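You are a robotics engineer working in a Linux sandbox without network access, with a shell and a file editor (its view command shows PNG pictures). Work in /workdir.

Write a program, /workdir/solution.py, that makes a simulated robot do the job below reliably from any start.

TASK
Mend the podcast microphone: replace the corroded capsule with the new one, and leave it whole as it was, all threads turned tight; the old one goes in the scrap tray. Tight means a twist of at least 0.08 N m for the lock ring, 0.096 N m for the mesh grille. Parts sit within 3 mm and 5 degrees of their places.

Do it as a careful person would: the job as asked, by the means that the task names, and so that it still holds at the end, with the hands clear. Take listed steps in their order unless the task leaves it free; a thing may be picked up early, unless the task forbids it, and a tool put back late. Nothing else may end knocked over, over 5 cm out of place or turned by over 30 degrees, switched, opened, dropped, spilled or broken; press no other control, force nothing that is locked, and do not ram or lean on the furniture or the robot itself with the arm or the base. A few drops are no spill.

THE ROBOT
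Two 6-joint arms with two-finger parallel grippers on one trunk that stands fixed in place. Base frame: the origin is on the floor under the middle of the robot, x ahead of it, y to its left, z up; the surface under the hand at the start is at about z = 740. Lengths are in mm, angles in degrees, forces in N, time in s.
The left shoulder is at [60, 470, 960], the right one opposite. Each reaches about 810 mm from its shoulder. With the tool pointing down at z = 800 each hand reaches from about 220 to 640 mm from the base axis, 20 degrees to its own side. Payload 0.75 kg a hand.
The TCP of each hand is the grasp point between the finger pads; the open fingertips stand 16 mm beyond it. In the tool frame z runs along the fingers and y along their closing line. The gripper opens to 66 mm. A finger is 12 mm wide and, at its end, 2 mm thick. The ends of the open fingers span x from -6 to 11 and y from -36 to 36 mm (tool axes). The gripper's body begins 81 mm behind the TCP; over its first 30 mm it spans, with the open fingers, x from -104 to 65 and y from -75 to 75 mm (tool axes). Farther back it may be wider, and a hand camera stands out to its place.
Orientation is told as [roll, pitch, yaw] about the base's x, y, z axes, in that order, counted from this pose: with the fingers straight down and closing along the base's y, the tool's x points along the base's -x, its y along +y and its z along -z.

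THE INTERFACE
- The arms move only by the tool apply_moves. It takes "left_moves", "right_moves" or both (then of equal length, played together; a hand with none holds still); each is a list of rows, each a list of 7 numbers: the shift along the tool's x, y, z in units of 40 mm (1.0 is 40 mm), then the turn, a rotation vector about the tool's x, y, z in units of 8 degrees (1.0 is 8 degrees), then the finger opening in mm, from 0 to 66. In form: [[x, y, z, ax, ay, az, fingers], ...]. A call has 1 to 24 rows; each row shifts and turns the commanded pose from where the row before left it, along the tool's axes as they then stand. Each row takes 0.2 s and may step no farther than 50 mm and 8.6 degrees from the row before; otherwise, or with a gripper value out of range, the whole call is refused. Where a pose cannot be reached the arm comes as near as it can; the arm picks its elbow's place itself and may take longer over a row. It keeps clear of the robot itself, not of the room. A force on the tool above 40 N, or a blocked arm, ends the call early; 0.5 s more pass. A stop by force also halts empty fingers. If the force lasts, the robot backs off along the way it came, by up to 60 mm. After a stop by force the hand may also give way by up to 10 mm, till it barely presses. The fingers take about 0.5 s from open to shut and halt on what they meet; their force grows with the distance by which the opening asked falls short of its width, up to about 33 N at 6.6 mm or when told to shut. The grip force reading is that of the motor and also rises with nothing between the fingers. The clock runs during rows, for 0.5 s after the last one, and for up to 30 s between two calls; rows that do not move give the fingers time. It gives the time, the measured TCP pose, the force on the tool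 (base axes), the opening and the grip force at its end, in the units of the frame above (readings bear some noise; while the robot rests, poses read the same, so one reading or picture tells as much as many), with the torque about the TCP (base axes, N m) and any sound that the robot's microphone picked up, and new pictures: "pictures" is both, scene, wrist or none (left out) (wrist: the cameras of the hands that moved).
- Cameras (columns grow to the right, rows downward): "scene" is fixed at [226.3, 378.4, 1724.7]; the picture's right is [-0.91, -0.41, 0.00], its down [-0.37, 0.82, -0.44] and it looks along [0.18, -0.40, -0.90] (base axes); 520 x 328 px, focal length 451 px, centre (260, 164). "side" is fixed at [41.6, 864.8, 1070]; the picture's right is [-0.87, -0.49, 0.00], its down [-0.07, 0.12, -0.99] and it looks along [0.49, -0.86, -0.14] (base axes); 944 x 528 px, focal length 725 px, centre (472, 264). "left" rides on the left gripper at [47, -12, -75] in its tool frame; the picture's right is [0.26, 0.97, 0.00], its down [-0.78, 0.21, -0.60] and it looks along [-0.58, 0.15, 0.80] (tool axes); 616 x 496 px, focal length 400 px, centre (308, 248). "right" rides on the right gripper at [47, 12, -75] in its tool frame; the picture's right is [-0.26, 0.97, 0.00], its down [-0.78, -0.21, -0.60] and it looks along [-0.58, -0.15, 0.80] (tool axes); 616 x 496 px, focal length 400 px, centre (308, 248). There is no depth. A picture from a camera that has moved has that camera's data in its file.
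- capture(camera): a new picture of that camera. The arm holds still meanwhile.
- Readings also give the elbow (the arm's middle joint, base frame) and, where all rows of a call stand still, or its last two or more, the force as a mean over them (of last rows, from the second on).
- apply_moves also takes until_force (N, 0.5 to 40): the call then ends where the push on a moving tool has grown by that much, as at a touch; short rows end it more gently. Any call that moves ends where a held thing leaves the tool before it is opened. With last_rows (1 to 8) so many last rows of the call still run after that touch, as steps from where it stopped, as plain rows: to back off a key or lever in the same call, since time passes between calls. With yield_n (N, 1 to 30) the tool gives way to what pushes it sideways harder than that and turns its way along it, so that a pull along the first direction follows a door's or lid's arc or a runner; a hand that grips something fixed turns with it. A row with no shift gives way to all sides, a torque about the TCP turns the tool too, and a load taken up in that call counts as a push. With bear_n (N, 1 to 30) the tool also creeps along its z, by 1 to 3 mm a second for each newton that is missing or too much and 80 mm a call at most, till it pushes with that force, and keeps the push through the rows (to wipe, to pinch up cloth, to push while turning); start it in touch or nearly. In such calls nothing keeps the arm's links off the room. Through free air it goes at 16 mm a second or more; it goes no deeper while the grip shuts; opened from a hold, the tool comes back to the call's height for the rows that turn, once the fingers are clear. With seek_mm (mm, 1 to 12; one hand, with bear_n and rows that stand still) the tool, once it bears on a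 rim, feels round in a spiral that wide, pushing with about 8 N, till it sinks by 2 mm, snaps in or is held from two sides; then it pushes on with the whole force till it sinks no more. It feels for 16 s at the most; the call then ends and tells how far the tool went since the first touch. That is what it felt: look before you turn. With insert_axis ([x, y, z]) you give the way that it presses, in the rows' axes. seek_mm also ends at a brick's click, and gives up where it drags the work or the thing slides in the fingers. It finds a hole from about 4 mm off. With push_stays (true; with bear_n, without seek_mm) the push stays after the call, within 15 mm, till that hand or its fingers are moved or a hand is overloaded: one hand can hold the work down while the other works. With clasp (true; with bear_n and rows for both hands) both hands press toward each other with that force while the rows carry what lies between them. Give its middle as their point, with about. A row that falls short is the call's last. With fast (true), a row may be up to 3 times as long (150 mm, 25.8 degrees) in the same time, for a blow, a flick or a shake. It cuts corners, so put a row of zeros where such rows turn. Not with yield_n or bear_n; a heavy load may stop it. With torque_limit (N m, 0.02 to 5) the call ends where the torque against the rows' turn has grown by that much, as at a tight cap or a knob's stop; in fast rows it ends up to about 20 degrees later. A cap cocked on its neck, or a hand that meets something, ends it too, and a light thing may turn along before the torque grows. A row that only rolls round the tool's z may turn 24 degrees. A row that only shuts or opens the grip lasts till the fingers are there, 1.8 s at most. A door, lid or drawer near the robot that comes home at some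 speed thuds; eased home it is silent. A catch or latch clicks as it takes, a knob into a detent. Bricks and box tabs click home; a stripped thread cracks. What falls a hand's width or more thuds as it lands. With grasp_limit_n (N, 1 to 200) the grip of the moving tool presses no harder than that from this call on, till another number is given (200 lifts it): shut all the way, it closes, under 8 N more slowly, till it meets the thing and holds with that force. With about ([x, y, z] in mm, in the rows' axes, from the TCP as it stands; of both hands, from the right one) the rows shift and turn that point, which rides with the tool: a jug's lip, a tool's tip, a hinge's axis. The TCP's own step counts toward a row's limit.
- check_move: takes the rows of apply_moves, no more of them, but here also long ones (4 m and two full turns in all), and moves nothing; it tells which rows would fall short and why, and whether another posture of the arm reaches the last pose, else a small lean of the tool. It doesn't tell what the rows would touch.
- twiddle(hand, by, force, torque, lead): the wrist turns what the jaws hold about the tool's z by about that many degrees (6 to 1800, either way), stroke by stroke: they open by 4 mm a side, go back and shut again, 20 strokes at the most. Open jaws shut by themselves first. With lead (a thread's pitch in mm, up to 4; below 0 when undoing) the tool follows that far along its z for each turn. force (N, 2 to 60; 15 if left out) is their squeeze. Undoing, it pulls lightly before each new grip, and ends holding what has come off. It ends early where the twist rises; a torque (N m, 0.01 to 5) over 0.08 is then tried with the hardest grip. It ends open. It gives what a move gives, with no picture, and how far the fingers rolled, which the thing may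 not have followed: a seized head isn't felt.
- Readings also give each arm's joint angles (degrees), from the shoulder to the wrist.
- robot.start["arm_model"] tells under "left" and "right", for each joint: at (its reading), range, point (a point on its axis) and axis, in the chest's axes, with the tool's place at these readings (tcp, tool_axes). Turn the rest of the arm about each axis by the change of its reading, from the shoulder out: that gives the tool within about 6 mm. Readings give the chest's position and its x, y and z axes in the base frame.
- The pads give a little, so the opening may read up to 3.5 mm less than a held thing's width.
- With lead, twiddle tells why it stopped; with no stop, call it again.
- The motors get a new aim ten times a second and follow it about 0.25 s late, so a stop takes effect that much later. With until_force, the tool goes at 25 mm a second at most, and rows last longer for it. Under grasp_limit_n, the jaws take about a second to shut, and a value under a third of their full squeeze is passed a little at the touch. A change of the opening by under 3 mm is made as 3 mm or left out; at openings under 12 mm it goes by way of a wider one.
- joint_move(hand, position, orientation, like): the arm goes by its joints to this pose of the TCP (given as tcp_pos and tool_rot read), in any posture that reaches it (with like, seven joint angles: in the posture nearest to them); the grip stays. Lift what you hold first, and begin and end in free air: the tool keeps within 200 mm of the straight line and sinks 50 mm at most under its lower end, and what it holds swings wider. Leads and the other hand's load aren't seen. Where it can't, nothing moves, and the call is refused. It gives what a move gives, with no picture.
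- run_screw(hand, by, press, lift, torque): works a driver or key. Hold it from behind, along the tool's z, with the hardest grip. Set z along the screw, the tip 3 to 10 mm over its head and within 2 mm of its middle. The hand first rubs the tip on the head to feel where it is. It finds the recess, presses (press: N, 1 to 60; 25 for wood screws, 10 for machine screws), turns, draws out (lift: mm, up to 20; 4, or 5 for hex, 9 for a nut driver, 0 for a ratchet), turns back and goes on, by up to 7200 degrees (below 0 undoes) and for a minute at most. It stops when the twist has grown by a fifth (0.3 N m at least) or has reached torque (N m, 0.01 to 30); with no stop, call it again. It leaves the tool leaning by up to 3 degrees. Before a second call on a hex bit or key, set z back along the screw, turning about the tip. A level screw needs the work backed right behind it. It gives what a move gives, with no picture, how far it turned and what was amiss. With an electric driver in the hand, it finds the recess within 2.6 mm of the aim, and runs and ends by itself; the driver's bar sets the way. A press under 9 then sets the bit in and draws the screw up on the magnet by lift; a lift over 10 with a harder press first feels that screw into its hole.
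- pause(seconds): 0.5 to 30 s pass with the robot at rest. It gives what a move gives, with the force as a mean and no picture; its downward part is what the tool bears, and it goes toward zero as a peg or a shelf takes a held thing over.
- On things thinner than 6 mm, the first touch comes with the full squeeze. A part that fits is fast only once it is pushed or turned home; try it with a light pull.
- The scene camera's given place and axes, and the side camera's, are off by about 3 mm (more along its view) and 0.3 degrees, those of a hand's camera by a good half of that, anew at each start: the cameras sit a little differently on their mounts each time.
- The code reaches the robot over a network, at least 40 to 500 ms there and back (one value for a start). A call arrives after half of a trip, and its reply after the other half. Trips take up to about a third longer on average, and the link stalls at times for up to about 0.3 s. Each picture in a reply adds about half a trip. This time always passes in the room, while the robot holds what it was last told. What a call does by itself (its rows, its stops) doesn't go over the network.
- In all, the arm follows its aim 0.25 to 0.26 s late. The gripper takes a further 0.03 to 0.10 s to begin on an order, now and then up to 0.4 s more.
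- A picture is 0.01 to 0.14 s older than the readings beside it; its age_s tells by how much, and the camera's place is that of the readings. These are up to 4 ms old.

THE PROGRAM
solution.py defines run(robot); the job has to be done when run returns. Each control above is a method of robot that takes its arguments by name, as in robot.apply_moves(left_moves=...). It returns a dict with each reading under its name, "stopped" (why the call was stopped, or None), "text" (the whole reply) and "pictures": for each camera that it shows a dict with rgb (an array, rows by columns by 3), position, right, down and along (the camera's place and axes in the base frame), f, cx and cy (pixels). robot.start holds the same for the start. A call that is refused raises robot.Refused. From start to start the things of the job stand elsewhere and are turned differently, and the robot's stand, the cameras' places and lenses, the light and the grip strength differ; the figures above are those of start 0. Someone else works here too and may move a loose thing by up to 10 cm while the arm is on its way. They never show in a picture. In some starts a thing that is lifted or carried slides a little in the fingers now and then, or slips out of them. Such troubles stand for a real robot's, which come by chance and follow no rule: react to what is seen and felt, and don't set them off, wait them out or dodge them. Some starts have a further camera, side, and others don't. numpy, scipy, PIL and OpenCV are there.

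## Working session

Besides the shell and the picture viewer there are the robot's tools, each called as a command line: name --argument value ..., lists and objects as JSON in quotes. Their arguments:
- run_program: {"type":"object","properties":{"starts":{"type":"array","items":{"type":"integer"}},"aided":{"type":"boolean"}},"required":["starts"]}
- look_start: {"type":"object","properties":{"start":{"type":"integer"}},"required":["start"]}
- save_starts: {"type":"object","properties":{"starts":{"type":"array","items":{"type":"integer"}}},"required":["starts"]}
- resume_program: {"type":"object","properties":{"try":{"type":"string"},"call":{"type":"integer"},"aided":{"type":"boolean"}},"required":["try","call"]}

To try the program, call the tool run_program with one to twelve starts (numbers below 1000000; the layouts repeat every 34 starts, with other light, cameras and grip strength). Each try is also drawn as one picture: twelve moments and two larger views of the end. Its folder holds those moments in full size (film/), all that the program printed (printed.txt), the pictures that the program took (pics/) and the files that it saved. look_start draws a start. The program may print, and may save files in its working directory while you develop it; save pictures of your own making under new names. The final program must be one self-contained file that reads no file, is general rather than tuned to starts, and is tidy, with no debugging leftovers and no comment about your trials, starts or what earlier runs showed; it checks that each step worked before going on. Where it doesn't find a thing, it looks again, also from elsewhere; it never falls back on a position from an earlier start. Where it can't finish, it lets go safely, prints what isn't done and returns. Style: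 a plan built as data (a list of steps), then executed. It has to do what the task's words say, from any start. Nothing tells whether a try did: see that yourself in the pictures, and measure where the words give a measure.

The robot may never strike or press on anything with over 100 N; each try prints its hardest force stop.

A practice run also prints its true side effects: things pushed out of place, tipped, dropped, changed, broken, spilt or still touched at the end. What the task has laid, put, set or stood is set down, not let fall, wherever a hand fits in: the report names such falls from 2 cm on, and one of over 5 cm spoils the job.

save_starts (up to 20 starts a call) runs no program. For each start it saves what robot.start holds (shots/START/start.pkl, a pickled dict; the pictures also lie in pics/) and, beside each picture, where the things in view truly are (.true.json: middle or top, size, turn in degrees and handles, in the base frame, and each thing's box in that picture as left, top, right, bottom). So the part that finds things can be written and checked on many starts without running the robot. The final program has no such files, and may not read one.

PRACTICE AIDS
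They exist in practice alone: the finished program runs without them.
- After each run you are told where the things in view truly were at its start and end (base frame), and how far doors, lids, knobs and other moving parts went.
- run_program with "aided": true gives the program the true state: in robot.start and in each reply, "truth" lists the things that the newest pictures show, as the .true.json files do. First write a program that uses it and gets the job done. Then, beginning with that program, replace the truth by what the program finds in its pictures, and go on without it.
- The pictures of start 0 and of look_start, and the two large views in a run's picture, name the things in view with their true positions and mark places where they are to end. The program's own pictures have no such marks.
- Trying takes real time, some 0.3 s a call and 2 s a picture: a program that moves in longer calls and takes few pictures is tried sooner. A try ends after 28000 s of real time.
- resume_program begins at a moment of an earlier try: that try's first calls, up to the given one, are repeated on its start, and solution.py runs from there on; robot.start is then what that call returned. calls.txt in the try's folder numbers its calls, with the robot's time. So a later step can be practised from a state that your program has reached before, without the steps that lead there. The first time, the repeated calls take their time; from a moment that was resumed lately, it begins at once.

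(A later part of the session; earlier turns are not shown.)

```bash
cd /workdir && sed -n 520,1100p solution.py
```

```text
                good = good * (1 - 0.6 * self.view.nearest_edges(self.view.tone, pixels + 6 * normals, normals, 2)[1])
            scores.append(good.mean())
        return (scores[2] + scores[4]) / 2, change, doubt


CELL = 2.0
# The table's plane within reach, as cells. A plan is an array with one value for each cell.
GRID = np.array([[[x, y, TABLE_Z] for y in np.arange(-340, 480, CELL)] for x in np.arange(120, 760, CELL)])


def hues(view):
    """Log brightness, yellow against blue, and red against green."""
    r, g, b = np.log(cv2.GaussianBlur(view.rgb.astype(np.float32), (0, 0), 0.8) + 10).transpose(2, 0, 1)
    return (r + g + b) / 3, (r + g) / 2 - b, r - g


def ramp(values, none, full):
    return ((values - none) / (full - none)).clip(0, 1)


def blue_marks(view):
    return ramp(hues(view)[1], -0.4, -1.1)


def red_marks(view):
    _, yellow, red = hues(view)
    return ramp(red - 0.5 * yellow, 0.25, 0.6)


def yellow_marks(view):
    """Yellower than the wood."""
    light, yellow, red = hues(view)
    wood = min(np.percentile(yellow[light >= np.median(light)], 75), 0.45)
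    return ramp(yellow - wood, 0.15, 0.33) * ramp(red, 0.6, 0.45)


def dark_marks(view):
    light, yellow, _ = hues(view)
    return ramp(light - np.percentile(light[view.free > 0], 70), -0.3, -0.7) * ramp(abs(yellow), 0.5, 0.3)


def speckle_marks(view):
    """Fine contrast in all directions, as on mesh and small metal parts."""
    return ramp(np.sqrt(cv2.cornerMinEigenVal(view.tone.mean(2), 5).clip(0)), 1.0, 5.0)


def cell(plan, place):
    return plan[tuple(((place - GRID[0, 0])[..., :2] / CELL).round().astype(int).clip(0, np.array(plan.shape) - 1).T)]


def depth(plan):
    """How far each cell lies inside an area."""
    return cv2.distanceTransform(plan.astype(np.uint8), cv2.DIST_L2, 5) * CELL


def blurred(plan, mm):
    return cv2.GaussianBlur(plan.astype(np.float32), (0, 0), mm / CELL)


def spots(view, marks):
    """Places on the table where a thing's marks stand out from their surroundings, with their strengths."""
    marks, height, size = marks
    pixels = view.project(GRID + UP * height)
    shown = view.sees(pixels)
    plan = view.pick(marks(view), pixels) * shown
    response = blurred(plan, size) - 1.5 * blurred(plan, 2.5 * size) / (blurred(shown, 2.5 * size) + 0.05)
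    peaks = (response == cv2.dilate(response, disc(2 * size / CELL))) & (response > 0.04) & shown
    return [(GRID[peaks][i], response[peaks][i]) for i in np.argsort(-response[peaks])]


def bare_table(view, sample):
    """Which cells of the grid show the bare table top, whose colour most cells of the sample have."""
    pixels = view.project(GRID)
    light, yellow, red = (view.pick(hue, pixels) for hue in hues(view))
    sample = sample & view.sees(pixels)
    if sample.sum() < 500:
        return np.zeros_like(sample)
    sample &= light > np.percentile(light[sample], 75) - 0.5
    light, yellow, red = (hue - np.median(hue[sample]) for hue in (light, yellow, red))
    glare = 0.08 * (view.pick(view.rgb[..., 0], pixels) > 245)
    bare = view.sees(pixels) & (light > -0.9) & (abs(yellow - 0.05) < 0.19 + glare) & (abs(red) < 0.12 + glare)
    bare &= view.pick(speckle_marks(view), pixels) < 0.15
    _, patches = cv2.connectedComponents(cv2.morphologyEx(bare.astype(np.uint8), cv2.MORPH_OPEN, disc(8 / CELL)))
    return (patches > 0) & (np.bincount(patches.ravel())[patches] * CELL ** 2 > 5000)


# ---------------------------------------------------------------- the things

BODY = [([(54, 1.2), (54, 9), (52.5, 10.5)], []), ([(20.5, 16.2), (20.5, 95)], [])]
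THREAD = [([(17.5, 95), (17.5, 103)], [(17.5, 103, 0)])]
NECK = [([(13, 103), (13, 113)], [(13, 113, 0), (9.25, 113, 1)])]
STEM, FLANGE, HEAD = [(7, 0), (7.9, 1), (7.9, 8.5)], [(12.55, 8.5), (12.55, 11)], [(10, 11), (10, 29.5), (9, 30.6)]
OLD_CAPSULE = [(STEM, []), (FLANGE, []), (HEAD, [])]
NEW_CAPSULE = [(STEM, [(7, 0, 0)]), (FLANGE, [(12.55, 8.5, 0)]), (HEAD, [(10, 29.5, 0), (8.05, 30.6, 1)])]
RING = [([(16.3, 0), (16.3, 13.5)], [(16.3, 13.5, 0), (10.25, 13.5, 0)])]
COLLAR = [(20.4, 0), (20.4, 15.2)]
GRILLE = [([(20.4, 0), (20.4, 51.5), (18.6, 56.2), (15.5, 58)], [(20.4, 15.2, 0), (17.8, 0, -1)])]
FOAM = [([(25.7, 0), (27.5, 3), (27.5, 46), (26.6, 50.5), (24.1, 54.3), (20.3, 56.9), (15.8, 57.8)], [])]


def raised(shape, by):
    return [([(r, z + by) for r, z in profile], [(r, z + by, face) for r, z, face in creases])
            for profile, creases in shape]


class Part:
    """A round part. Its place is the point of the ground under its middle.

    marks names what shows it in a picture, at which height and over what radius. seat is the height
    of its foot on the microphone, and rise how far it stands above that. waist is how far from its foot
    the pads grip it; width and squeeze belong to that grip. tight is its thread's least twist.
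    """
    droop, grip_period, least_score = 0.0, 180, 0.5
    meshed = soft = faint = False

    def __init__(self, name, shape, marks, seat, waist, width, squeeze, tight=None):
        self.name, self.shape, self.marks = name, shape, marks
        self.seat, self.waist, self.width, self.squeeze, self.tight = seat, waist, width, squeeze, tight
        self.place, self.axis, self.rise = None, UP, 0.0
        self.fallen, self.dropped, self.misses, self.catches, self.balks = False, False, [], 0, 0

    @property
    def height(self):
        return self.shape[-1][0][-1][1]

    @property
    def profile(self):
        return [(0, 0)] + [point for profile, _ in self.shape for point in profile]

    @property
    def upright(self):
        return self.axis[2] > 0.5

    @property
    def capsized(self):
        """Whether it has to be righted."""
        return not self.upright and self.shape is not OLD_CAPSULE

    @property
    def pad_height(self):
        return max((self.foot(self.axis) + self.axis * self.waist)[2], 10)

    @property
    def slide(self):
        """How far it can slide down in the fingers before it leaves them."""
        return self.height - self.waist + 5

    @property
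    def headroom(self):
        """How far above their grip the open fingers clear it."""
        return lathe(self.profile, self.foot(self.axis), self.axis)[:, 2].max() - self.pad_height + 20

    def attitudes(self):
        """The axes with which it may be found."""
        if self.fallen:
            return [self.resting(axis) for axis in (UP, -UP, *ROUND[::10])]
        return [self.axis] if self.upright and not self.dropped else [self.axis, self.resting(-self.axis)]

    def resting(self, axis):
        """The nearest axis with which it can rest on level ground."""
        return UP * np.sign(axis[2]) if abs(axis[2]) > 0.7 else unit(unit(flat(axis)) - UP * self.droop)

    def foot(self, axis):
        """From its place to its foot, when it rests with that axis."""
        return -flat(axis) * self.height / 2 - UP * lathe(self.profile, axis=axis)[:, 2].min()

    def target(self):
        """The point of the ground under its waist."""
        return self.place + flat(self.axis) * (self.waist - self.height / 2)

    def seen_as(self, match):
        leans = self.dropped and angle(match.axis, self.resting(match.axis)) > 9
        self.axis = match.axis if leans else self.resting(match.axis)
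        self.place = match.origin + (match.axis - self.axis) * self.height - self.foot(self.axis)

    def likeness(self, view, match):
        """By how much a match is better than it has to be, going by its outline, its ends and its colour."""
        credit = min(self.end_credit(view, match), 0.05) + self.colour_credit(view, match)
        return match.score - self.least_score + credit

    def end_credit(self, view, match):
        """What speaks for a match having the part the right way round, besides its outline."""
        return 0.0

    def colour_credit(self, view, match):
        marks = self.marks[0](view) * view.free
        return np.interp(marks[view.inside(self.profile, match)].mean(), (0.05, 0.25), (-0.5, 0.05))

    def fills(self, opening, closing_line):
        width = self.height - 1 if abs(closing_line @ self.axis) > 0.7 else self.width
        return opening > width - 6 if self.soft else abs(opening - width) < 2.5

    def opening(self, closing_line):
        """An opening with which the fingers pass it."""
        points = lathe(self.profile, -self.axis * self.waist, self.axis)
        return min(66.0, 2 * abs(points @ closing_line).max() + 15)

    def askew(self, tool, tilt):
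        """By how much a tool is turned wrong to grip it where it lies. A righting grip fits only one way round."""
        if abs(self.axis[2]) > 0.5:
            return 0.0
        off = angle(flat(self.axis), flat(tool @ turned([0, tilt + 90, 0]) @ -UP))
        period = 360 if tilt < 0 else self.grip_period
        return abs((off + period / 2) % period - period / 2) + 12 * (45 < off < 135)

    def tip(self, tilt=0.0, inset=PAD[0]):
        """Its target and the vertical, in the axes of a tool that grips it with that tilt."""
        up = turned([0, tilt, 0]) @ -UP
        return np.array([[inset, 0, PAD[2]] - up * self.pad_height, up])

    def distance(self, points):
        """How far the points stay from it."""
        points = points - self.place - self.foot(self.axis)
        along, across = points @ self.axis, norm(np.cross(points, self.axis))
        return np.min([np.maximum(across - max(profile)[0], np.maximum(along - profile[-1][1], -along - 5))
                       for profile, _ in self.shape], 0)


class Cap(Part):
    """It is open at its foot, where it shows black."""

    def end_credit(self, view, match):
        light = hues(view)[0]
        for height, sign in ((0, -1), (self.height, 1)):
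            end = view.inside([(15, height)], match) & (view.free > 0)
            if sign * unit(view.centre - match.origin - match.axis * height) @ match.axis > 0.3 and end.any():
                shade = np.percentile(light[view.free > 0], 70) - light[end].mean()
                return sign * np.interp(shade, (0.9, 1.5), (0.15, -0.15))
        return 0.0


class Foam(Cap):
    """It squashes in the fingers."""
    soft = True


class Grille(Cap):
    """Its collar is plain and mirrors the table, so that its outline is faint there. The rest is mesh."""
    least_score, meshed, faint = 0.4, True, True

    def end_credit(self, view, match):
        return super().end_credit(view, match) or self.collar_credit(view, match)

    def collar_credit(self, view, match):
        whole, mesh = view.inside(self.profile, match) & (view.free > 0), ~view.inside(COLLAR, match)
        holes = disc(2.5 * view.f / norm(view.centre - match.origin))
        speckle = cv2.morphologyEx(speckle_marks(view), cv2.MORPH_CLOSE, holes)
        return 0.3 * ((2 * mesh - 1) * (ramp(speckle, 0, 0.3) - 0.5))[whole].sum() / max(whole.sum(), 1)


class Ring(Part):
    """Its narrow hole is at its top."""

    def end_credit(self, view, match):
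        red, hole = red_marks(view), view.inside([(10.25, self.height)], match)
        lip = view.inside([(14, self.height)], match) & ~hole
        end_on = abs(unit(view.centre - match.origin) @ match.axis) > 0.7
        return 0.4 * (red[lip].mean() - red[hole].mean() - 0.6) if end_on and lip.any() and hole.any() else 0.0


class Capsule(Part):
    """Lying, it slopes from its flange down to its top, and can also be gripped end to end."""
    droop, grip_period = 0.14, 90

    def __init__(self, name, shape):
        super().__init__(name, shape, (speckle_marks, 25, 6.5), seat=104, waist=23, width=19, squeeze=15)

    def colour_credit(self, view, match):
        """The corroded capsule is dark, with brown and green blotches; the new one is grey with a golden top."""
        light, yellow, red = hues(view)
        rust, facing = red - yellow / 2, unit(view.centre - match.origin) @ match.axis
        body, top = view.inside(HEAD, match), view.inside([(6.5, self.height)], match)
        side = view.inside(self.profile, match) & ~(view.inside([(11, self.height)], match) & (facing > 0))
        if not (side.any() and (body & ~top).any()) or abs(rust[body].mean()) > 0.22:
            return -1.0
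        gold = ramp(yellow[top].mean() - yellow[body & ~top].mean(), 0, 0.25) if top.any() and facing > 0.35 else 0.5
        blotched = ramp(rust[side].std(), 0.03, 0.06)
        dark = ramp(np.median(light[body]) - np.percentile(light[view.free > 0], 70), -0.35, -0.55)
        if self.shape is OLD_CAPSULE:
            return 0.3 * blotched + 0.2 * dark - 0.55 - 0.1 * (gold > 0.9)
        return 0.2 * gold - 0.15 - 0.5 * blotched * max(dark, 1 - gold)


class Microphone(Part):
    """The body with whatever parts are on it. Its home is where somebody else last stood it."""

    def __init__(self, parts):
        super().__init__("microphone", BODY, None, seat=0, waist=84, width=40, squeeze=30)
        self.parts, self.home = parts, None
        self.rebuild()

    @property
    def column(self):
        return [point for profile, _ in self.shape[1:] for point in profile]

    def seen_as(self, match):
        before = self.place
        super().seen_as(match)
        if before is None or norm(flat(self.place - before)) > 20:
            self.home = self.place

    def add(self, part, rise):
        self.parts += [] if part in self.parts else [part]
        part.place, part.axis, part.rise, part.fallen, part.dropped = None, UP, rise, False, False
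        self.rebuild()

    def remove(self, part):
        self.parts.remove(part)
        self.rebuild()

    def colour_credit(self, view, match):
        return 0.0

    def rebuild(self):
        shapes = [raised(part.shape[-2:], part.seat + part.rise) for part in self.parts]
        if len(shapes) > 2:
            self.shape = BODY + sum(shapes[2:], [])
        elif len(shapes) == 2:
            (_, (head, creases)), ring = shapes
            self.shape = BODY + THREAD + ring + [([(head[0][0], ring[0][0][1][1])] + head[1:], creases)]
        else:
            self.shape = BODY + THREAD + NECK + sum(shapes, [])
        self.meshed, self.least_score = (True, Grille.least_score) if len(shapes) == 3 else (False, Part.least_score)
        self.marks = (blue_marks, 136, 18) if len(shapes) == 4 else (dark_marks, 10, 35)


class Tray:
    """The yellow scrap tray."""
    name, size, height, floor = "scrap tray", np.array([112.0, 82.0]), 26.0, 4.0

    def __init__(self):
        self.place, self.axes = None, np.eye(3)

    def outside(self, points):
        """How far the points lie outside its walls, seen from above."""
        return (abs((points - self.place) @ self.axes)[..., :2] - self.size / 2).max(-1)

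    def distance(self, points):
        return np.maximum(abs(self.outside(points) + 1) - 1, points[..., 2] - TABLE_Z - self.height)

    def spot(self, view):
        """Lays its rectangle on the yellow in a picture. What is hidden or black counts neither for nor against it."""
        pixels = view.project(GRID + UP * 0.6 * self.height)
        yellow = view.pick(yellow_marks(view), pixels)
        votes = ((2 * yellow - 1) * view.sees(pixels) * (1 - view.pick(dark_marks(view), pixels))).astype(np.float32)
        patch, fits = GRID[:71, :71] - GRID[35, 35], []
        for axes in [turned(UP * yaw) for yaw in range(0, 180, 6)]:
            inside = (abs(patch @ axes)[..., :2] < self.size / 2).all(-1)
            share = blurred(cv2.filter2D(votes, -1, inside / inside.sum()), 4)
            fits.append((share.max(), GRID.reshape(-1, 3)[share.argmax()], axes))
        share, place, axes = max(fits, key=lambda fit: fit[0])
        if share > 0.5:
            self.place, self.axes = place, axes
        return share > 0.5


# ---------------------------------------------------------------- hands

class Hand(Arm):
    """An arm with its camera and the part that it holds. grain is that part's axis, in the tool's axes."""

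    def __init__(self, robot, name):
        super().__init__(robot, name)
        view = View(robot.capture(camera=name)["pictures"][name])
        self.lens = view.axes @ self.axes
        self.told_mount = self.mount = self.axes.T @ (view.centre - self.p)
        self.mounts = []
        self.lean_doubt = 3.0
        self.wide = self.opening
        self.held, self.grain, self.lost, self.parked = None, None, None, False

    @property
    def tool(self):
        return self.axes @ self.error(self.q[5])

    @property
    def tilt(self):
        return np.degrees(np.arctan2(-self.tip[1, 0], -self.tip[1, 2]))

    def picture(self):
        view = View(self.robot.capture(camera=self.name)["pictures"][self.name])
        if self.width > 65 and len(self.mounts) < 5:
            self.find_mount(view)
        view.centre, view.axes = self.p + self.tool @ self.mount, self.lens @ self.tool.T
        return view

    def mask(self, view):
        """Hides the fingers and what they hold."""
        for side in (-1, 1):
            view.hide(self.p + (FINGER + [0, self.width / 2, 0]) * [1, side, 1] @ self.tool.T, 5)
        if self.held:
            view.hide(lathe(self.held.profile, *self.tip_pose(self.q)[:2]), 5)
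        return view

    def find_mount(self, view):
        """Learns where the camera sits on the hand from the edges of the open fingers."""
        ends = np.concatenate([(FINGER_EDGES + [0, 33, 0]) * [1, side, 1] for side in (-1, 1)])
        ways = np.repeat(ends[:, 1] - ends[:, 0], 14, 0)
        points = np.repeat(ends[:, 0], 14, 0) + ways * np.tile(np.linspace(0.12, 0.88, 14), len(ends))[:, None]
        view.centre, view.axes = self.told_mount.copy(), self.lens
        for reach in (18, 12, 8, 5, 3, 2):
            pixels = view.project(points)
            normals = unit(view.project(points + ways / 10) - pixels)[:, ::-1] * [1, -1]
            gaps, strength = view.nearest_edges(view.tone, pixels, normals, reach)
            moved = [view.project(points - axis / 100) - pixels for axis in np.eye(3)]
            slopes = np.stack([(by * normals).sum(1) * 100 for by in moved], 1)
            step, _ = robust_step(slopes, gaps, strength, reach, view.centre - self.told_mount, np.full(3, 2.0))
            view.centre += step
        if (strength * (abs(gaps - slopes @ step) < 1)).mean() > 0.5:
            self.mounts.append(view.centre)
            self.mount = np.median(self.mounts, 0)

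    def fit(self, view, thing, guess, spread, may_lean=False):
        """The best match of a thing near a guessed place, in any attitude that it may have.

        Unless a standing thing may lean, any tilt that shows is put down to the hand.
        """
        def match(axis):
            foot = guess + thing.foot(axis)
            pivot, freedom, frame = foot + axis * thing.height / 2, (spread, spread, 3, 7, 7), np.eye(3)
            if abs(axis[2]) < 0.5:
                freedom, frame = (3, spread, spread, 12, 3), np.c_[UP, unit(np.cross(UP, axis)), unit(flat(axis))]
            elif not may_lean:
                pivot, freedom = self.p, (spread, spread, 3, self.lean_doubt, self.lean_doubt)
            return Match(view, thing.shape, foot, axis, pivot, freedom, thing.meshed, frame)

        return max(map(match, thing.attitudes()), key=lambda match: match.score + thing.end_credit(view, match))

    def sight(self, thing, spread, view=None):
        """Corrects a thing's place from a picture. A tall thing, being upright, also corrects the skew."""
        view = view or self.mask(self.picture())
        match = self.fit(view, thing, thing.place, spread)
        if match.score < thing.least_score + 0.1:
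            match = max(match, self.fit(view, thing, thing.place, spread + 7), key=lambda match: match.score)
        if match.score < thing.least_score * (0.72 if thing.dropped or thing.faint else 1):
            return False
        thing.seen_as(match)
        if thing.height > 100 and match.doubt[3:].max() < 0.28 * self.lean_doubt and not self.held:
            fix = swing(match.axis, UP)
            thing.place = self.p + fix @ (match.origin - self.p)
            self.correct(fix)
            self.lean_doubt = 0.7
        return True

    def correct(self, fix):
        """Notes that the hand is truly turned by fix, in the base's axes, from what was thought."""
        wrist = self.chain.forward(np.r_[self.q[:5], 0])[1]
        self.skew = wrist.T @ fix @ wrist @ self.skew

    def close_on(self, part, target, squeeze):
        """Shuts the fingers on a part that is between them. Tells whether they hold it."""
        opening = self.opening
        self.grip(part.width if part.soft else 0.0, squeeze)
        if not part.fills(self.width, self.tool[:, 1]):
            self.grip(opening)
            return False
        self.wide = min(opening, self.width + 20)
        point, axis = np.array([target - self.p, UP]) @ self.tool * [1, 0, 1]
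        self.held, self.tip, self.grain = part, np.array([point, unit(axis)]), part.axis @ self.tool
        return True

    def let_go(self):
        """Takes the load off the fingers and opens them."""
        self.held = None
        self.relax()
        self.grip(self.wide)

    def send(self, orders, **options):
        ran = super().send(orders, **options)
        if self.held and self.width < self.held.width / 2:
            self.lose()
        if self.held and self.held.soft and not ran:
            self.check_hold(self.picture())
        return ran

    def lose(self):
        self.held, self.lost = None, self.held
        raise Trouble("the %s has slipped from the fingers" % self.lost.name)

    def check_hold(self, view):
        """Measures how the held part sits between the fingers, where it may have slid or swung."""
        part, pad, (foot, axis, _) = self.held, self.p + self.tool @ PAD, self.tip_pose(self.q)
        if not part.upright:
            return
        if part.soft:
            if part.marks[0](view)[view.cover(lathe([(12, 0)], pad, self.tool[:, 2]))].mean() < 0.3:
                self.lose()
            view = view.unsquashed(self.p, self.tool[:, 1], (self.width + 1) / (2 * max(part.profile)[0]))
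        best = Match(view, part.shape, foot, axis, pad, (2, 0.5, 3, 0.5, 2), part.meshed, self.tool)
        if best.score < (0.52 if part.meshed else 0.72):
            swings, drops = [turned(self.tool[:, 1] * by) for by in range(-24, 25, 8)], np.arange(0, part.slide, 8)[:4]
            slid = max((Match(view, part.shape, pad + turn @ (foot - pad) - UP * drop, turn @ axis, pad,
                              (3, 0.5, 4, 0.5, 4), part.meshed, self.tool) for turn in swings for drop in drops),
                       key=lambda match: match.score)
            best = slid if slid.score > best.score + 0.08 else best
        if best.score > 0.4:
            self.tip = np.array([best.origin - self.p, best.axis]) @ self.tool
            if (pad - best.origin) @ best.axis > part.height + (-1 if part.soft else 10):
                self.lose()


# ---------------------------------------------------------------- the bench

def block(*sides):
    """Points that fill a box."""
    return np.stack(np.meshgrid(*(np.linspace(a, b, int((b - a) / 18) + 2) for a, b in sides)), -1).reshape(-1, 3)


HOUSING = np.r_[block((-25, 25), (-78, 78), (-200, -72)), block((25, 65), (-35, 35), (-110, -76)),
                block((-112, -25), (-28, 28), (-150, -95))]
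FINGER_POINTS = np.linspace(FINGER[:4], FINGER[4:], 7).reshape(-1, 3)
SPINS = range(168, -169, -12)
TILTS = range(0, 36, 5)
RIGHTING_TILT = -40
HANDY_REACH = 545.0


class Bench:
    """Knows where things stand, finds them again and takes the hands to them."""

    def __init__(self, robot):
        self.robot = robot
        self.left, self.right = self.hands = Hand(robot, "left"), Hand(robot, "right")
        self.foam = Foam("foam windscreen", FOAM, (blue_marks, 29, 18), seat=107, waist=33, width=50, squeeze=12)
        self.grille = Grille("mesh grille", GRILLE, (speckle_marks, 40, 14), seat=95, waist=27, width=40, squeeze=18,
                             tight=0.096)
        self.ring = Ring("lock ring", RING, (red_marks, 8, 12), seat=105, waist=10, width=32, squeeze=15, tight=0.08)
        self.old = Capsule("corroded capsule", OLD_CAPSULE)
        self.new = Capsule("new capsule", NEW_CAPSULE)
        self.mic = Microphone([self.old, self.ring, self.grille, self.foam])
        self.tray = Tray()
        self.idle_twists, self.first_scene, self.changed = [], None, []
        self.bare, self.clutter = np.zeros(GRID.shape[:2], bool), np.zeros(GRID.shape[:2])

    def standing(self, *but):
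        things = self.mic, self.tray, self.foam, self.grille, self.ring, self.old, self.new
        return [thing for thing in things if thing.place is not None and thing not in but]

    def rivals(self, thing):
        """The standing things that may be taken for it."""
        others = self.standing(thing, self.tray)
        return [other for other in others if other is self.mic or other.marks[0] is thing.marks[0]]

    def scene(self):
        return View(self.robot.capture(camera="scene")["pictures"]["scene"])

    # -------- the table

    def note_bare(self, view):
        """Adds to the map of the bare table. Unknown things count as the higher the farther they reach from it."""
        self.bare |= bare_table(view, self.bare | (abs(norm(GRID - self.mic.place) - 110) < 40))
        known = self.table()
        unknown = ~known & np.maximum.accumulate(known)
        self.clutter = np.minimum(12 * unknown + 1.4 * depth(unknown), 170)

    def table(self):
        """The cells that are bare or have things of the job on them."""
        known = self.bare | np.any([thing.distance(GRID) < 12 for thing in self.standing()], 0)
        return known if self.tray.place is None else known | (self.tray.outside(GRID) < 0)

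    def ground(self, place):
        """The point under a place on the table, the tray's floor or the microphone's base."""
        on_base = self.mic.distance(flat(place) + UP * TABLE_Z) < 0
        return flat(place) + UP * (TABLE_Z + 10 * on_base + self.tray.floor * (self.tray.outside(place) < 0))

    def room(self, *but):
        """For each cell, how far it is from anything that stands on the table, and from its edge."""
        room = np.minimum(depth(self.table()), self.tray.outside(GRID))
        return np.min([room] + [thing.distance(GRID) - 8 for thing in self.standing(*but)], 0)

    def berth(self):
        """Where the microphone is worked on: where it stands, or the nearest free place within handy reach."""
        mic, shoulder = self.mic, self.left.chain.shoulder
        if norm(flat(mic.place - shoulder)) < HANDY_REACH + 12:
            return mic.place
        way, beyond = norm(GRID - mic.place), norm(flat(GRID - shoulder)) - HANDY_REACH
        cost = (way + 12 * (way - 38).clip(0) + 9 * beyond.clip(0) + 20 * (beyond - 7).clip(0)
                + 3 * (70 - self.room(mic)).clip(0))
        return mic.place + flat(GRID.reshape(-1, 3)[cost.argmin()] - mic.place)

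    def free_spot(self, hand, taker):
```

View /workdir/runs/070_start40040/film.png

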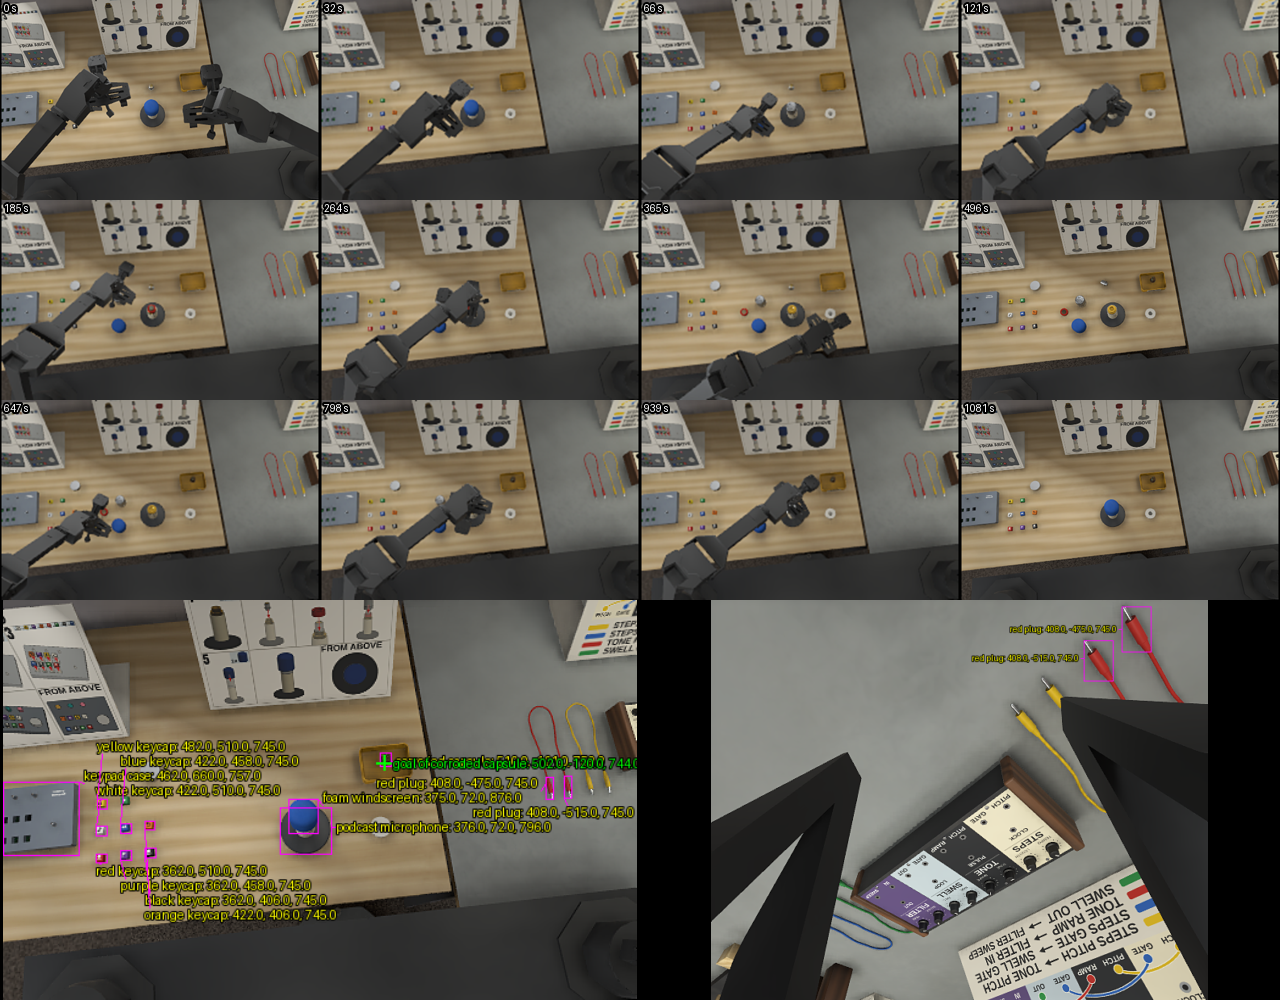

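run_program --starts '[40041,40042,40043,40044,40045,40046,40047,40048,40049,40050,40051]'

```text
start 40041: the program ran to its end; ended at 986 s after 566 calls; force stops 0; side effects: none; picture: runs/071_start40041/film.png
truly, at the start (base frame, mm): podcast microphone middle [389.0, 91.0, 796.0], turned -124.0 degrees; new capsule middle [405.0, -126.0, 755.0], turned -72.0 degrees; foam windscreen middle [389.0, 91.0, 876.0], turned -124.0 degrees; mesh grille middle [389.0, 91.0, 864.0], turned -124.0 degrees; scrap tray top [502.0, -70.0, 744.0], turned -90.0 degrees; capsule holder middle [362.0, -40.0, 746.0], turned 90.0 degrees; scrap tray middle [502.0, -70.0, 753.0], turned -90.0 degrees; black keycap middle [362.0, 456.0, 745.0], turned -84.0 degrees; orange keycap middle [422.0, 456.0, 745.0], turned -99.0 degrees
truly, at the end (base frame, mm): podcast microphone middle [390.0, 92.0, 796.0], turned -123.0 degrees; new capsule middle [390.0, 92.0, 859.0], turned -91.0 degrees; foam windscreen middle [390.0, 92.0, 876.0], turned -126.0 degrees; mesh grille middle [390.0, 92.0, 864.0], turned 49.0 degrees; corroded capsule middle [507.0, -77.0, 759.0], turned -165.0 degrees; scrap tray top [502.0, -70.0, 744.0], turned -90.0 degrees; red keycap middle [362.0, 560.0, 745.0], turned -94.0 degrees; purple keycap middle [362.0, 508.0, 745.0], turned -92.0 degrees; white keycap middle [422.0, 560.0, 745.0], turned -99.0 degrees; black keycap middle [362.0, 456.0, 745.0], turned -84.0 degrees; blue keycap middle [422.0, 508.0, 745.0], turned -84.0 degrees; red plug middle [408.0, -465.0, 745.0], turned 90.0 degrees; orange keycap middle [422.0, 456.0, 745.0], turned -99.0 degrees; yellow keycap middle [482.0, 560.0, 745.0], turned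 -92.0 degrees; keypad case middle [462.0, 710.0, 757.0], turned -90.0 degrees; green keycap middle [482.0, 508.0, 745.0], turned -90.0 degrees
The microphone is mended.

start 40042: the program ran to its end; ended at 845 s after 509 calls; force stops 0; side effects: none; picture: runs/071_start40042/film.png
truly, at the start (base frame, mm): podcast microphone middle [287.0, 60.0, 796.0], turned -63.0 degrees; new capsule middle [357.0, -155.0, 755.0], turned 151.0 degrees; foam windscreen middle [287.0, 60.0, 876.0], turned -63.0 degrees; mesh grille middle [287.0, 60.0, 864.0], turned -63.0 degrees; scrap tray top [441.0, 12.0, 744.0], turned -83.0 degrees; capsule holder middle [262.0, -90.0, 746.0], turned 90.0 degrees; scrap tray middle [441.0, 12.0, 753.0], turned -83.0 degrees; leaflet middle [609.0, 95.0, 873.0], turned -93.0 degrees; orange keycap middle [322.0, 406.0, 745.0], turned -99.0 degrees; black keycap middle [262.0, 406.0, 745.0], turned -84.0 degrees; jog wheel middle [442.0, 400.0, 748.0], turned 90.0 degrees; blue keycap middle [322.0, 458.0, 745.0], turned -84.0 degrees; purple keycap middle [262.0, 458.0, 745.0], turned -92.0 degrees; green keycap middle [382.0, 458.0, 745.0], turned -90.0 degrees
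truly, at the end (base frame, mm): podcast microphone middle [287.0, 61.0, 796.0], turned -64.0 degrees; new capsule middle [287.0, 61.0, 859.0], turned 133.0 degrees; foam windscreen middle [287.0, 61.0, 876.0], turned -61.0 degrees; mesh grille middle [287.0, 61.0, 864.0], turned 116.0 degrees; corroded capsule middle [443.0, 6.0, 759.0], turned -53.0 degrees; scrap tray top [442.0, 11.0, 744.0], turned -83.0 degrees; keypad case middle [362.0, 660.0, 757.0], turned -90.0 degrees; red keycap middle [262.0, 510.0, 745.0], turned -94.0 degrees; red plug middle [308.0, -515.0, 745.0], turned 90.0 degrees; white keycap middle [322.0, 510.0, 745.0], turned -99.0 degrees; red plug middle [308.0, -475.0, 745.0], turned 90.0 degrees; yellow keycap middle [382.0, 510.0, 745.0], turned -92.0 degrees; purple keycap middle [262.0, 458.0, 745.0], turned -92.0 degrees; blue keycap middle [322.0, 458.0, 745.0], turned -84.0 degrees; green keycap middle [382.0, 458.0, 745.0], turned -90.0 degrees; red patch lead middle [424.0, -495.0, 742.0]
The microphone is mended.

start 40043: the program ran to its end; ended at 1039 s after 535 calls; force stops 0; side effects: none; picture: runs/071_start40043/film.png
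truly, at the start (base frame, mm): podcast microphone middle [381.0, 76.0, 796.0], turned -66.0 degrees; new capsule middle [505.0, 109.0, 755.0], turned -30.0 degrees; foam windscreen middle [381.0, 76.0, 876.0], turned -66.0 degrees; mesh grille middle [381.0, 76.0, 864.0], turned -66.0 degrees; scrap tray top [552.0, -70.0, 744.0], turned -90.0 degrees; capsule holder middle [412.0, -40.0, 746.0], turned 90.0 degrees; scrap tray middle [552.0, -70.0, 753.0], turned -90.0 degrees; black keycap middle [412.0, 456.0, 745.0], turned -84.0 degrees; orange keycap middle [472.0, 456.0, 745.0], turned -99.0 degrees; purple keycap middle [412.0, 508.0, 745.0], turned -92.0 degrees; blue keycap middle [472.0, 508.0, 745.0], turned -84.0 degrees
truly, at the end (base frame, mm): podcast microphone middle [381.0, 76.0, 796.0], turned -67.0 degrees; new capsule middle [381.0, 76.0, 859.0], turned -76.0 degrees; foam windscreen middle [381.0, 76.0, 876.0], turned -62.0 degrees; mesh grille middle [381.0, 76.0, 864.0], turned 106.0 degrees; corroded capsule middle [556.0, -66.0, 759.0], turned 165.0 degrees; scrap tray top [552.0, -70.0, 744.0], turned -90.0 degrees; red keycap middle [412.0, 560.0, 745.0], turned -94.0 degrees; purple keycap middle [412.0, 508.0, 745.0], turned -92.0 degrees; black keycap middle [412.0, 456.0, 745.0], turned -84.0 degrees; white keycap middle [472.0, 560.0, 745.0], turned -99.0 degrees; blue keycap middle [472.0, 508.0, 745.0], turned -84.0 degrees; red plug middle [458.0, -465.0, 745.0], turned 90.0 degrees; orange keycap middle [472.0, 456.0, 745.0], turned -99.0 degrees; red plug middle [458.0, -425.0, 745.0], turned 90.0 degrees; yellow keycap middle [532.0, 560.0, 745.0], turned -92.0 degrees; keypad case middle [512.0, 710.0, 757.0], turned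 -90.0 degrees
The microphone is mended.

start 40044: the program ran to its end; ended at 951 s after 503 calls; force stops 0; side effects: none; picture: runs/071_start40044/film.png
truly, at the start (base frame, mm): podcast microphone middle [487.0, 195.0, 796.0], turned -113.0 degrees; new capsule middle [330.0, 45.0, 755.0], turned -31.0 degrees; foam windscreen middle [487.0, 195.0, 876.0], turned -113.0 degrees; mesh grille middle [487.0, 195.0, 864.0], turned -113.0 degrees; scrap tray top [507.0, 48.0, 744.0], turned 10.0 degrees; capsule holder middle [412.0, 60.0, 746.0], turned 90.0 degrees; black keycap middle [412.0, 556.0, 745.0], turned -84.0 degrees; orange keycap middle [472.0, 556.0, 745.0], turned -99.0 degrees; scrap tray middle [507.0, 48.0, 753.0], turned 10.0 degrees; purple keycap middle [412.0, 608.0, 745.0], turned -92.0 degrees; blue keycap middle [472.0, 608.0, 745.0], turned -84.0 degrees; jog wheel middle [592.0, 550.0, 748.0], turned 90.0 degrees; green keycap middle [532.0, 608.0, 745.0], turned -90.0 degrees; red keycap middle [412.0, 660.0, 745.0], turned -94.0 degrees; leaflet middle [743.0, 227.0, 873.0], turned -75.0 degrees; white keycap middle [472.0, 660.0, 745.0], turned -99.0 degrees
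truly, at the end (base frame, mm): podcast microphone middle [487.0, 195.0, 796.0], turned -114.0 degrees; new capsule middle [487.0, 194.0, 859.0], turned 73.0 degrees; foam windscreen middle [487.0, 195.0, 876.0], turned -110.0 degrees; mesh grille middle [487.0, 195.0, 864.0], turned 64.0 degrees; corroded capsule middle [505.0, 38.0, 759.0], turned -124.0 degrees; scrap tray top [508.0, 47.0, 744.0], turned 10.0 degrees; purple keycap middle [412.0, 608.0, 745.0], turned -92.0 degrees; black keycap middle [412.0, 556.0, 745.0], turned -84.0 degrees; red keycap middle [412.0, 660.0, 745.0], turned -94.0 degrees; blue keycap middle [472.0, 608.0, 745.0], turned -84.0 degrees; orange keycap middle [472.0, 556.0, 745.0], turned -99.0 degrees; white keycap middle [472.0, 660.0, 745.0], turned -99.0 degrees; green keycap middle [532.0, 608.0, 745.0], turned -90.0 degrees; yellow keycap middle [532.0, 660.0, 745.0], turned -92.0 degrees; red plug middle [458.0, -365.0, 745.0], turned 90.0 degrees; keypad case middle [512.0, 810.0, 757.0], turned -90.0 degrees
The microphone is mended.

start 40045: the program ran to its end; ended at 843 s after 507 calls; force stops 0; side effects: none; picture: runs/071_start40045/film.png
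truly, at the start (base frame, mm): podcast microphone middle [424.0, 225.0, 796.0], turned -50.0 degrees; new capsule middle [529.0, 178.0, 755.0], turned 85.0 degrees; foam windscreen middle [424.0, 225.0, 876.0], turned -50.0 degrees; mesh grille middle [424.0, 225.0, 864.0], turned -50.0 degrees; scrap tray top [551.0, 44.0, 744.0], turned -131.0 degrees; capsule holder middle [412.0, 10.0, 746.0], turned 90.0 degrees; black keycap middle [412.0, 506.0, 745.0], turned -84.0 degrees; orange keycap middle [472.0, 506.0, 745.0], turned -99.0 degrees; scrap tray middle [551.0, 44.0, 753.0], turned -131.0 degrees; purple keycap middle [412.0, 558.0, 745.0], turned -92.0 degrees; blue keycap middle [472.0, 558.0, 745.0], turned -84.0 degrees; red keycap middle [412.0, 610.0, 745.0], turned -94.0 degrees; green keycap middle [532.0, 558.0, 745.0], turned -90.0 degrees; jog wheel middle [592.0, 500.0, 748.0], turned 90.0 degrees
truly, at the end (base frame, mm): podcast microphone middle [426.0, 224.0, 796.0], turned -51.0 degrees; new capsule middle [426.0, 224.0, 859.0], turned 141.0 degrees; foam windscreen middle [425.0, 224.0, 876.0], turned -41.0 degrees; mesh grille middle [426.0, 224.0, 864.0], turned 124.0 degrees; corroded capsule middle [553.0, 32.0, 759.0], turned -57.0 degrees; scrap tray top [552.0, 43.0, 744.0], turned -131.0 degrees; orange keycap middle [472.0, 506.0, 745.0], turned -99.0 degrees; red plug middle [458.0, -415.0, 745.0], turned 90.0 degrees; green keycap middle [532.0, 558.0, 745.0], turned -90.0 degrees; red plug middle [458.0, -375.0, 745.0], turned 90.0 degrees; jog wheel middle [592.0, 500.0, 748.0], turned 90.0 degrees; red patch lead middle [574.0, -395.0, 742.0]
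The microphone is mended.

start 40046: the program ran to its end; ended at 939 s after 519 calls; force stops 0; side effects: none; picture: runs/071_start40046/film.png
truly, at the start (base frame, mm): podcast microphone middle [401.0, 138.0, 796.0], turned -97.0 degrees; new capsule middle [281.0, -146.0, 755.0], turned -102.0 degrees; foam windscreen middle [401.0, 138.0, 876.0], turned -97.0 degrees; mesh grille middle [401.0, 138.0, 864.0], turned -97.0 degrees; scrap tray top [406.0, -82.0, 744.0], turned 103.0 degrees; capsule holder middle [312.0, -90.0, 746.0], turned 90.0 degrees; scrap tray middle [406.0, -82.0, 753.0], turned 103.0 degrees; orange keycap middle [372.0, 406.0, 745.0], turned -99.0 degrees; black keycap middle [312.0, 406.0, 745.0], turned -84.0 degrees; jog wheel middle [492.0, 400.0, 748.0], turned 90.0 degrees; blue keycap middle [372.0, 458.0, 745.0], turned -84.0 degrees; purple keycap middle [312.0, 458.0, 745.0], turned -92.0 degrees; green keycap middle [432.0, 458.0, 745.0], turned -90.0 degrees; white keycap middle [372.0, 510.0, 745.0], turned -99.0 degrees; red keycap middle [312.0, 510.0, 745.0], turned -94.0 degrees; leaflet middle [661.0, 123.0, 873.0], turned -103.0 degrees
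truly, at the end (base frame, mm): podcast microphone middle [402.0, 138.0, 796.0], turned -97.0 degrees; new capsule middle [402.0, 138.0, 859.0], turned -21.0 degrees; foam windscreen middle [402.0, 138.0, 876.0], turned -98.0 degrees; mesh grille middle [402.0, 138.0, 864.0], turned 102.0 degrees; corroded capsule middle [395.0, -104.0, 759.0], turned -113.0 degrees; scrap tray top [403.0, -85.0, 744.0], turned 103.0 degrees; red keycap middle [312.0, 510.0, 745.0], turned -94.0 degrees; red plug middle [358.0, -515.0, 745.0], turned 90.0 degrees; white keycap middle [372.0, 510.0, 745.0], turned -99.0 degrees; red plug middle [358.0, -475.0, 745.0], turned 90.0 degrees; keypad case middle [412.0, 660.0, 757.0], turned -90.0 degrees; purple keycap middle [312.0, 458.0, 745.0], turned -92.0 degrees; blue keycap middle [372.0, 458.0, 745.0], turned -84.0 degrees; yellow keycap middle [432.0, 510.0, 745.0], turned -92.0 degrees; black keycap middle [312.0, 406.0, 745.0], turned -84.0 degrees; green keycap middle [432.0, 458.0, 745.0], turned -90.0 degrees
The microphone is mended.

start 40047: the program ran to its end; ended at 995 s after 537 calls; force stops 0; side effects: none; picture: runs/071_start40047/film.png
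truly, at the start (base frame, mm): podcast microphone middle [562.0, 211.0, 796.0], turned -92.0 degrees; new capsule middle [403.0, -47.0, 755.0], turned 121.0 degrees; foam windscreen middle [562.0, 211.0, 876.0], turned -92.0 degrees; mesh grille middle [562.0, 211.0, 864.0], turned -92.0 degrees; scrap tray top [525.0, 21.0, 744.0], turned 167.0 degrees; capsule holder middle [412.0, 10.0, 746.0], turned 90.0 degrees; black keycap middle [412.0, 506.0, 745.0], turned -84.0 degrees; orange keycap middle [472.0, 506.0, 745.0], turned -99.0 degrees; purple keycap middle [412.0, 558.0, 745.0], turned -92.0 degrees; blue keycap middle [472.0, 558.0, 745.0], turned -84.0 degrees; scrap tray middle [525.0, 21.0, 753.0], turned 167.0 degrees; red keycap middle [412.0, 610.0, 745.0], turned -94.0 degrees; green keycap middle [532.0, 558.0, 745.0], turned -90.0 degrees; jog wheel middle [592.0, 500.0, 748.0], turned 90.0 degrees; white keycap middle [472.0, 610.0, 745.0], turned -99.0 degrees; yellow keycap middle [532.0, 610.0, 745.0], turned -92.0 degrees
truly, at the end (base frame, mm): podcast microphone middle [543.0, 220.0, 796.0], turned -92.0 degrees; new capsule middle [543.0, 219.0, 859.0], turned 149.0 degrees; foam windscreen middle [543.0, 219.0, 876.0], turned -88.0 degrees; mesh grille middle [543.0, 220.0, 864.0], turned 127.0 degrees; corroded capsule middle [527.0, 12.0, 759.0], turned -110.0 degrees; scrap tray top [526.0, 20.0, 744.0], turned 167.0 degrees; red keycap middle [412.0, 610.0, 745.0], turned -94.0 degrees; purple keycap middle [412.0, 558.0, 745.0], turned -92.0 degrees; black keycap middle [412.0, 506.0, 745.0], turned -84.0 degrees; orange keycap middle [472.0, 506.0, 745.0], turned -99.0 degrees; red plug middle [458.0, -415.0, 745.0],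 turned 90.0 degrees; yellow keycap middle [532.0, 610.0, 745.0], turned -92.0 degrees; green keycap middle [532.0, 558.0, 745.0], turned -90.0 degrees; red plug middle [458.0, -375.0, 745.0], turned 90.0 degrees; keypad case middle [512.0, 760.0, 757.0], turned -90.0 degrees; jog wheel middle [592.0, 500.0, 748.0], turned 90.0 degrees
The microphone is mended.

start 40048: the program ran to its end; ended at 1046 s after 561 calls; force stops 0; side effects: none; picture: runs/071_start40048/film.png
truly, at the start (base frame, mm): podcast microphone middle [481.0, 92.0, 796.0], turned -62.0 degrees; new capsule middle [327.0, -13.0, 755.0], turned -88.0 degrees; foam windscreen middle [481.0, 92.0, 876.0], turned -62.0 degrees; mesh grille middle [481.0, 92.0, 864.0], turned -62.0 degrees; scrap tray top [430.0, -188.0, 744.0], turned 24.0 degrees; capsule holder middle [412.0, -90.0, 746.0], turned 90.0 degrees; scrap tray middle [430.0, -188.0, 753.0], turned 24.0 degrees; black keycap middle [412.0, 406.0, 745.0], turned -84.0 degrees; orange keycap middle [472.0, 406.0, 745.0], turned -99.0 degrees; purple keycap middle [412.0, 458.0, 745.0], turned -92.0 degrees
truly, at the end (base frame, mm): podcast microphone middle [464.0, 108.0, 796.0], turned -63.0 degrees; new capsule middle [463.0, 108.0, 859.0], turned -70.0 degrees; foam windscreen middle [464.0, 108.0, 876.0], turned -61.0 degrees; mesh grille middle [464.0, 108.0, 864.0], turned 113.0 degrees; corroded capsule middle [435.0, -184.0, 759.0], turned -95.0 degrees; scrap tray top [431.0, -187.0, 744.0], turned 24.0 degrees; red keycap middle [412.0, 510.0, 745.0], turned -94.0 degrees; purple keycap middle [412.0, 458.0, 745.0], turned -92.0 degrees; red plug middle [458.0, -515.0, 745.0],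 turned 90.0 degrees; white keycap middle [472.0, 510.0, 745.0], turned -99.0 degrees; red plug middle [458.0, -475.0, 745.0], turned 90.0 degrees; black keycap middle [412.0, 406.0, 745.0], turned -84.0 degrees; blue keycap middle [472.0, 458.0, 745.0], turned -84.0 degrees; keypad case middle [512.0, 660.0, 757.0], turned -90.0 degrees; yellow keycap middle [532.0, 510.0, 745.0], turned -92.0 degrees; orange keycap middle [472.0, 406.0, 745.0], turned -99.0 degrees
The microphone is mended.

start 40049: the program ran to its end; ended at 1012 s after 584 calls; force stops 0; side effects: none; picture: runs/071_start40049/film.png
truly, at the start (base frame, mm): podcast microphone middle [491.0, 137.0, 796.0], turned -97.0 degrees; new capsule middle [348.0, -54.0, 755.0], turned 65.0 degrees; foam windscreen middle [491.0, 137.0, 876.0], turned -97.0 degrees; mesh grille middle [491.0, 137.0, 864.0], turned -97.0 degrees; scrap tray top [552.0, -120.0, 744.0], turned -90.0 degrees; capsule holder middle [412.0, -90.0, 746.0], turned 90.0 degrees; scrap tray middle [552.0, -120.0, 753.0], turned -90.0 degrees
truly, at the end (base frame, mm): podcast microphone middle [495.0, 136.0, 796.0], turned -101.0 degrees; new capsule middle [496.0, 137.0, 859.0], turned 84.0 degrees; foam windscreen middle [496.0, 136.0, 876.0], turned -159.0 degrees; mesh grille middle [495.0, 136.0, 864.0], turned 77.0 degrees; corroded capsule middle [563.0, -118.0, 759.0], turned -148.0 degrees; scrap tray top [552.0, -120.0, 744.0], turned -90.0 degrees; red keycap middle [412.0, 510.0, 745.0], turned -94.0 degrees; red plug middle [458.0, -515.0, 745.0], turned 90.0 degrees; purple keycap middle [412.0, 458.0, 745.0], turned -92.0 degrees; red plug middle [458.0, -475.0, 745.0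], turned 90.0 degrees; white keycap middle [472.0, 510.0, 745.0], turned -99.0 degrees; black keycap middle [412.0, 406.0, 745.0], turned -84.0 degrees; blue keycap middle [472.0, 458.0, 745.0], turned -84.0 degrees; keypad case middle [512.0, 660.0, 757.0], turned -90.0 degrees; yellow keycap middle [532.0, 510.0, 745.0], turned -92.0 degrees; orange keycap middle [472.0, 406.0, 745.0], turned -99.0 degrees
The microphone is mended.

start 40050: the program ran to its end; ended at 1080 s after 626 calls; force stops 0; side effects: none; picture: runs/071_start40050/film.png
truly, at the start (base frame, mm): podcast microphone middle [394.0, -17.0, 796.0], turned -89.0 degrees; new capsule middle [265.0, -56.0, 755.0], turned -136.0 degrees; foam windscreen middle [394.0, -17.0, 876.0], turned -89.0 degrees; mesh grille middle [394.0, -17.0, 864.0], turned -89.0 degrees; scrap tray top [452.0, -170.0, 744.0], turned -90.0 degrees; capsule holder middle [312.0, -140.0, 746.0], turned 90.0 degrees; black keycap middle [312.0, 356.0, 745.0], turned -84.0 degrees; orange keycap middle [372.0, 356.0, 745.0], turned -99.0 degrees; leaflet middle [658.0, 83.0, 873.0], turned -79.0 degrees; scrap tray middle [452.0, -170.0, 753.0], turned -90.0 degrees; jog wheel middle [492.0, 350.0, 748.0], turned 90.0 degrees; purple keycap middle [312.0, 408.0, 745.0], turned -92.0 degrees; blue keycap middle [372.0, 408.0, 745.0], turned -84.0 degrees; green keycap middle [432.0, 408.0, 745.0], turned -90.0 degrees; red keycap middle [312.0, 460.0, 745.0], turned -94.0 degrees; white keycap middle [372.0, 460.0, 745.0], turned -99.0 degrees
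truly, at the end (base frame, mm): podcast microphone middle [390.0, -5.0, 796.0], turned -85.0 degrees; new capsule middle [389.0, -5.0, 859.0], turned 113.0 degrees; foam windscreen middle [390.0, -5.0, 876.0], turned -88.0 degrees; mesh grille middle [390.0, -5.0, 864.0], turned 107.0 degrees; corroded capsule middle [454.0, -168.0, 759.0], turned -149.0 degrees; scrap tray top [454.0, -169.0, 744.0], turned -90.0 degrees; red plug middle [358.0, -565.0, 745.0], turned 90.0 degrees; red plug middle [358.0, -525.0, 745.0], turned 90.0 degrees; keypad case middle [412.0, 610.0, 757.0], turned -90.0 degrees; red keycap middle [312.0, 460.0, 745.0], turned -94.0 degrees; white keycap middle [372.0, 460.0, 745.0], turned -99.0 degrees; purple keycap middle [312.0, 408.0, 745.0], turned -92.0 degrees; yellow keycap middle [432.0, 460.0, 745.0], turned -92.0 degrees; blue keycap middle [372.0, 408.0, 745.0], turned -84.0 degrees; red patch lead middle [474.0, -545.0, 742.0]; green keycap middle [432.0, 408.0, 745.0], turned -90.0 degrees
The microphone is mended.

start 40051: the program ran to its end; ended at 1108 s after 559 calls; force stops 0; side effects: none; picture: runs/071_start40051/film.png
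truly, at the start (base frame, mm): podcast microphone middle [475.0, 145.0, 796.0], turned -73.0 degrees; new capsule middle [606.0, 139.0, 755.0], turned 74.0 degrees; foam windscreen middle [475.0, 145.0, 876.0], turned -73.0 degrees; mesh grille middle [475.0, 145.0, 864.0], turned -73.0 degrees; scrap tray top [552.0, -20.0, 744.0], turned -90.0 degrees; capsule holder middle [412.0, 10.0, 746.0], turned 90.0 degrees; scrap tray middle [552.0, -20.0, 753.0], turned -90.0 degrees
truly, at the end (base frame, mm): podcast microphone middle [472.0, 149.0, 796.0], turned -73.0 degrees; new capsule middle [472.0, 149.0, 859.0], turned 64.0 degrees; foam windscreen middle [471.0, 150.0, 876.0], turned -70.0 degrees; mesh grille middle [472.0, 149.0, 864.0], turned 92.0 degrees; corroded capsule middle [553.0, -14.0, 759.0], turned -88.0 degrees; scrap tray top [552.0, -20.0, 744.0], turned -90.0 degrees; purple keycap middle [412.0, 558.0, 745.0], turned -92.0 degrees; red keycap middle [412.0, 610.0, 745.0], turned -94.0 degrees; black keycap middle [412.0, 506.0, 745.0], turned -84.0 degrees; blue keycap middle [472.0, 558.0, 745.0], turned -84.0 degrees; white keycap middle [472.0, 610.0, 745.0], turned -99.0 degrees; orange keycap middle [472.0, 506.0, 745.0], turned -99.0 degrees; green keycap middle [532.0, 558.0, 745.0], turned -90.0 degrees; yellow keycap middle [532.0, 610.0, 745.0], turned -92.0 degrees; red plug middle [458.0, -415.0, 745.0], turned 90.0 degrees; keypad case middle [512.0, 760.0, 757.0], turned -90.0 degrees
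The microphone is mended.
```

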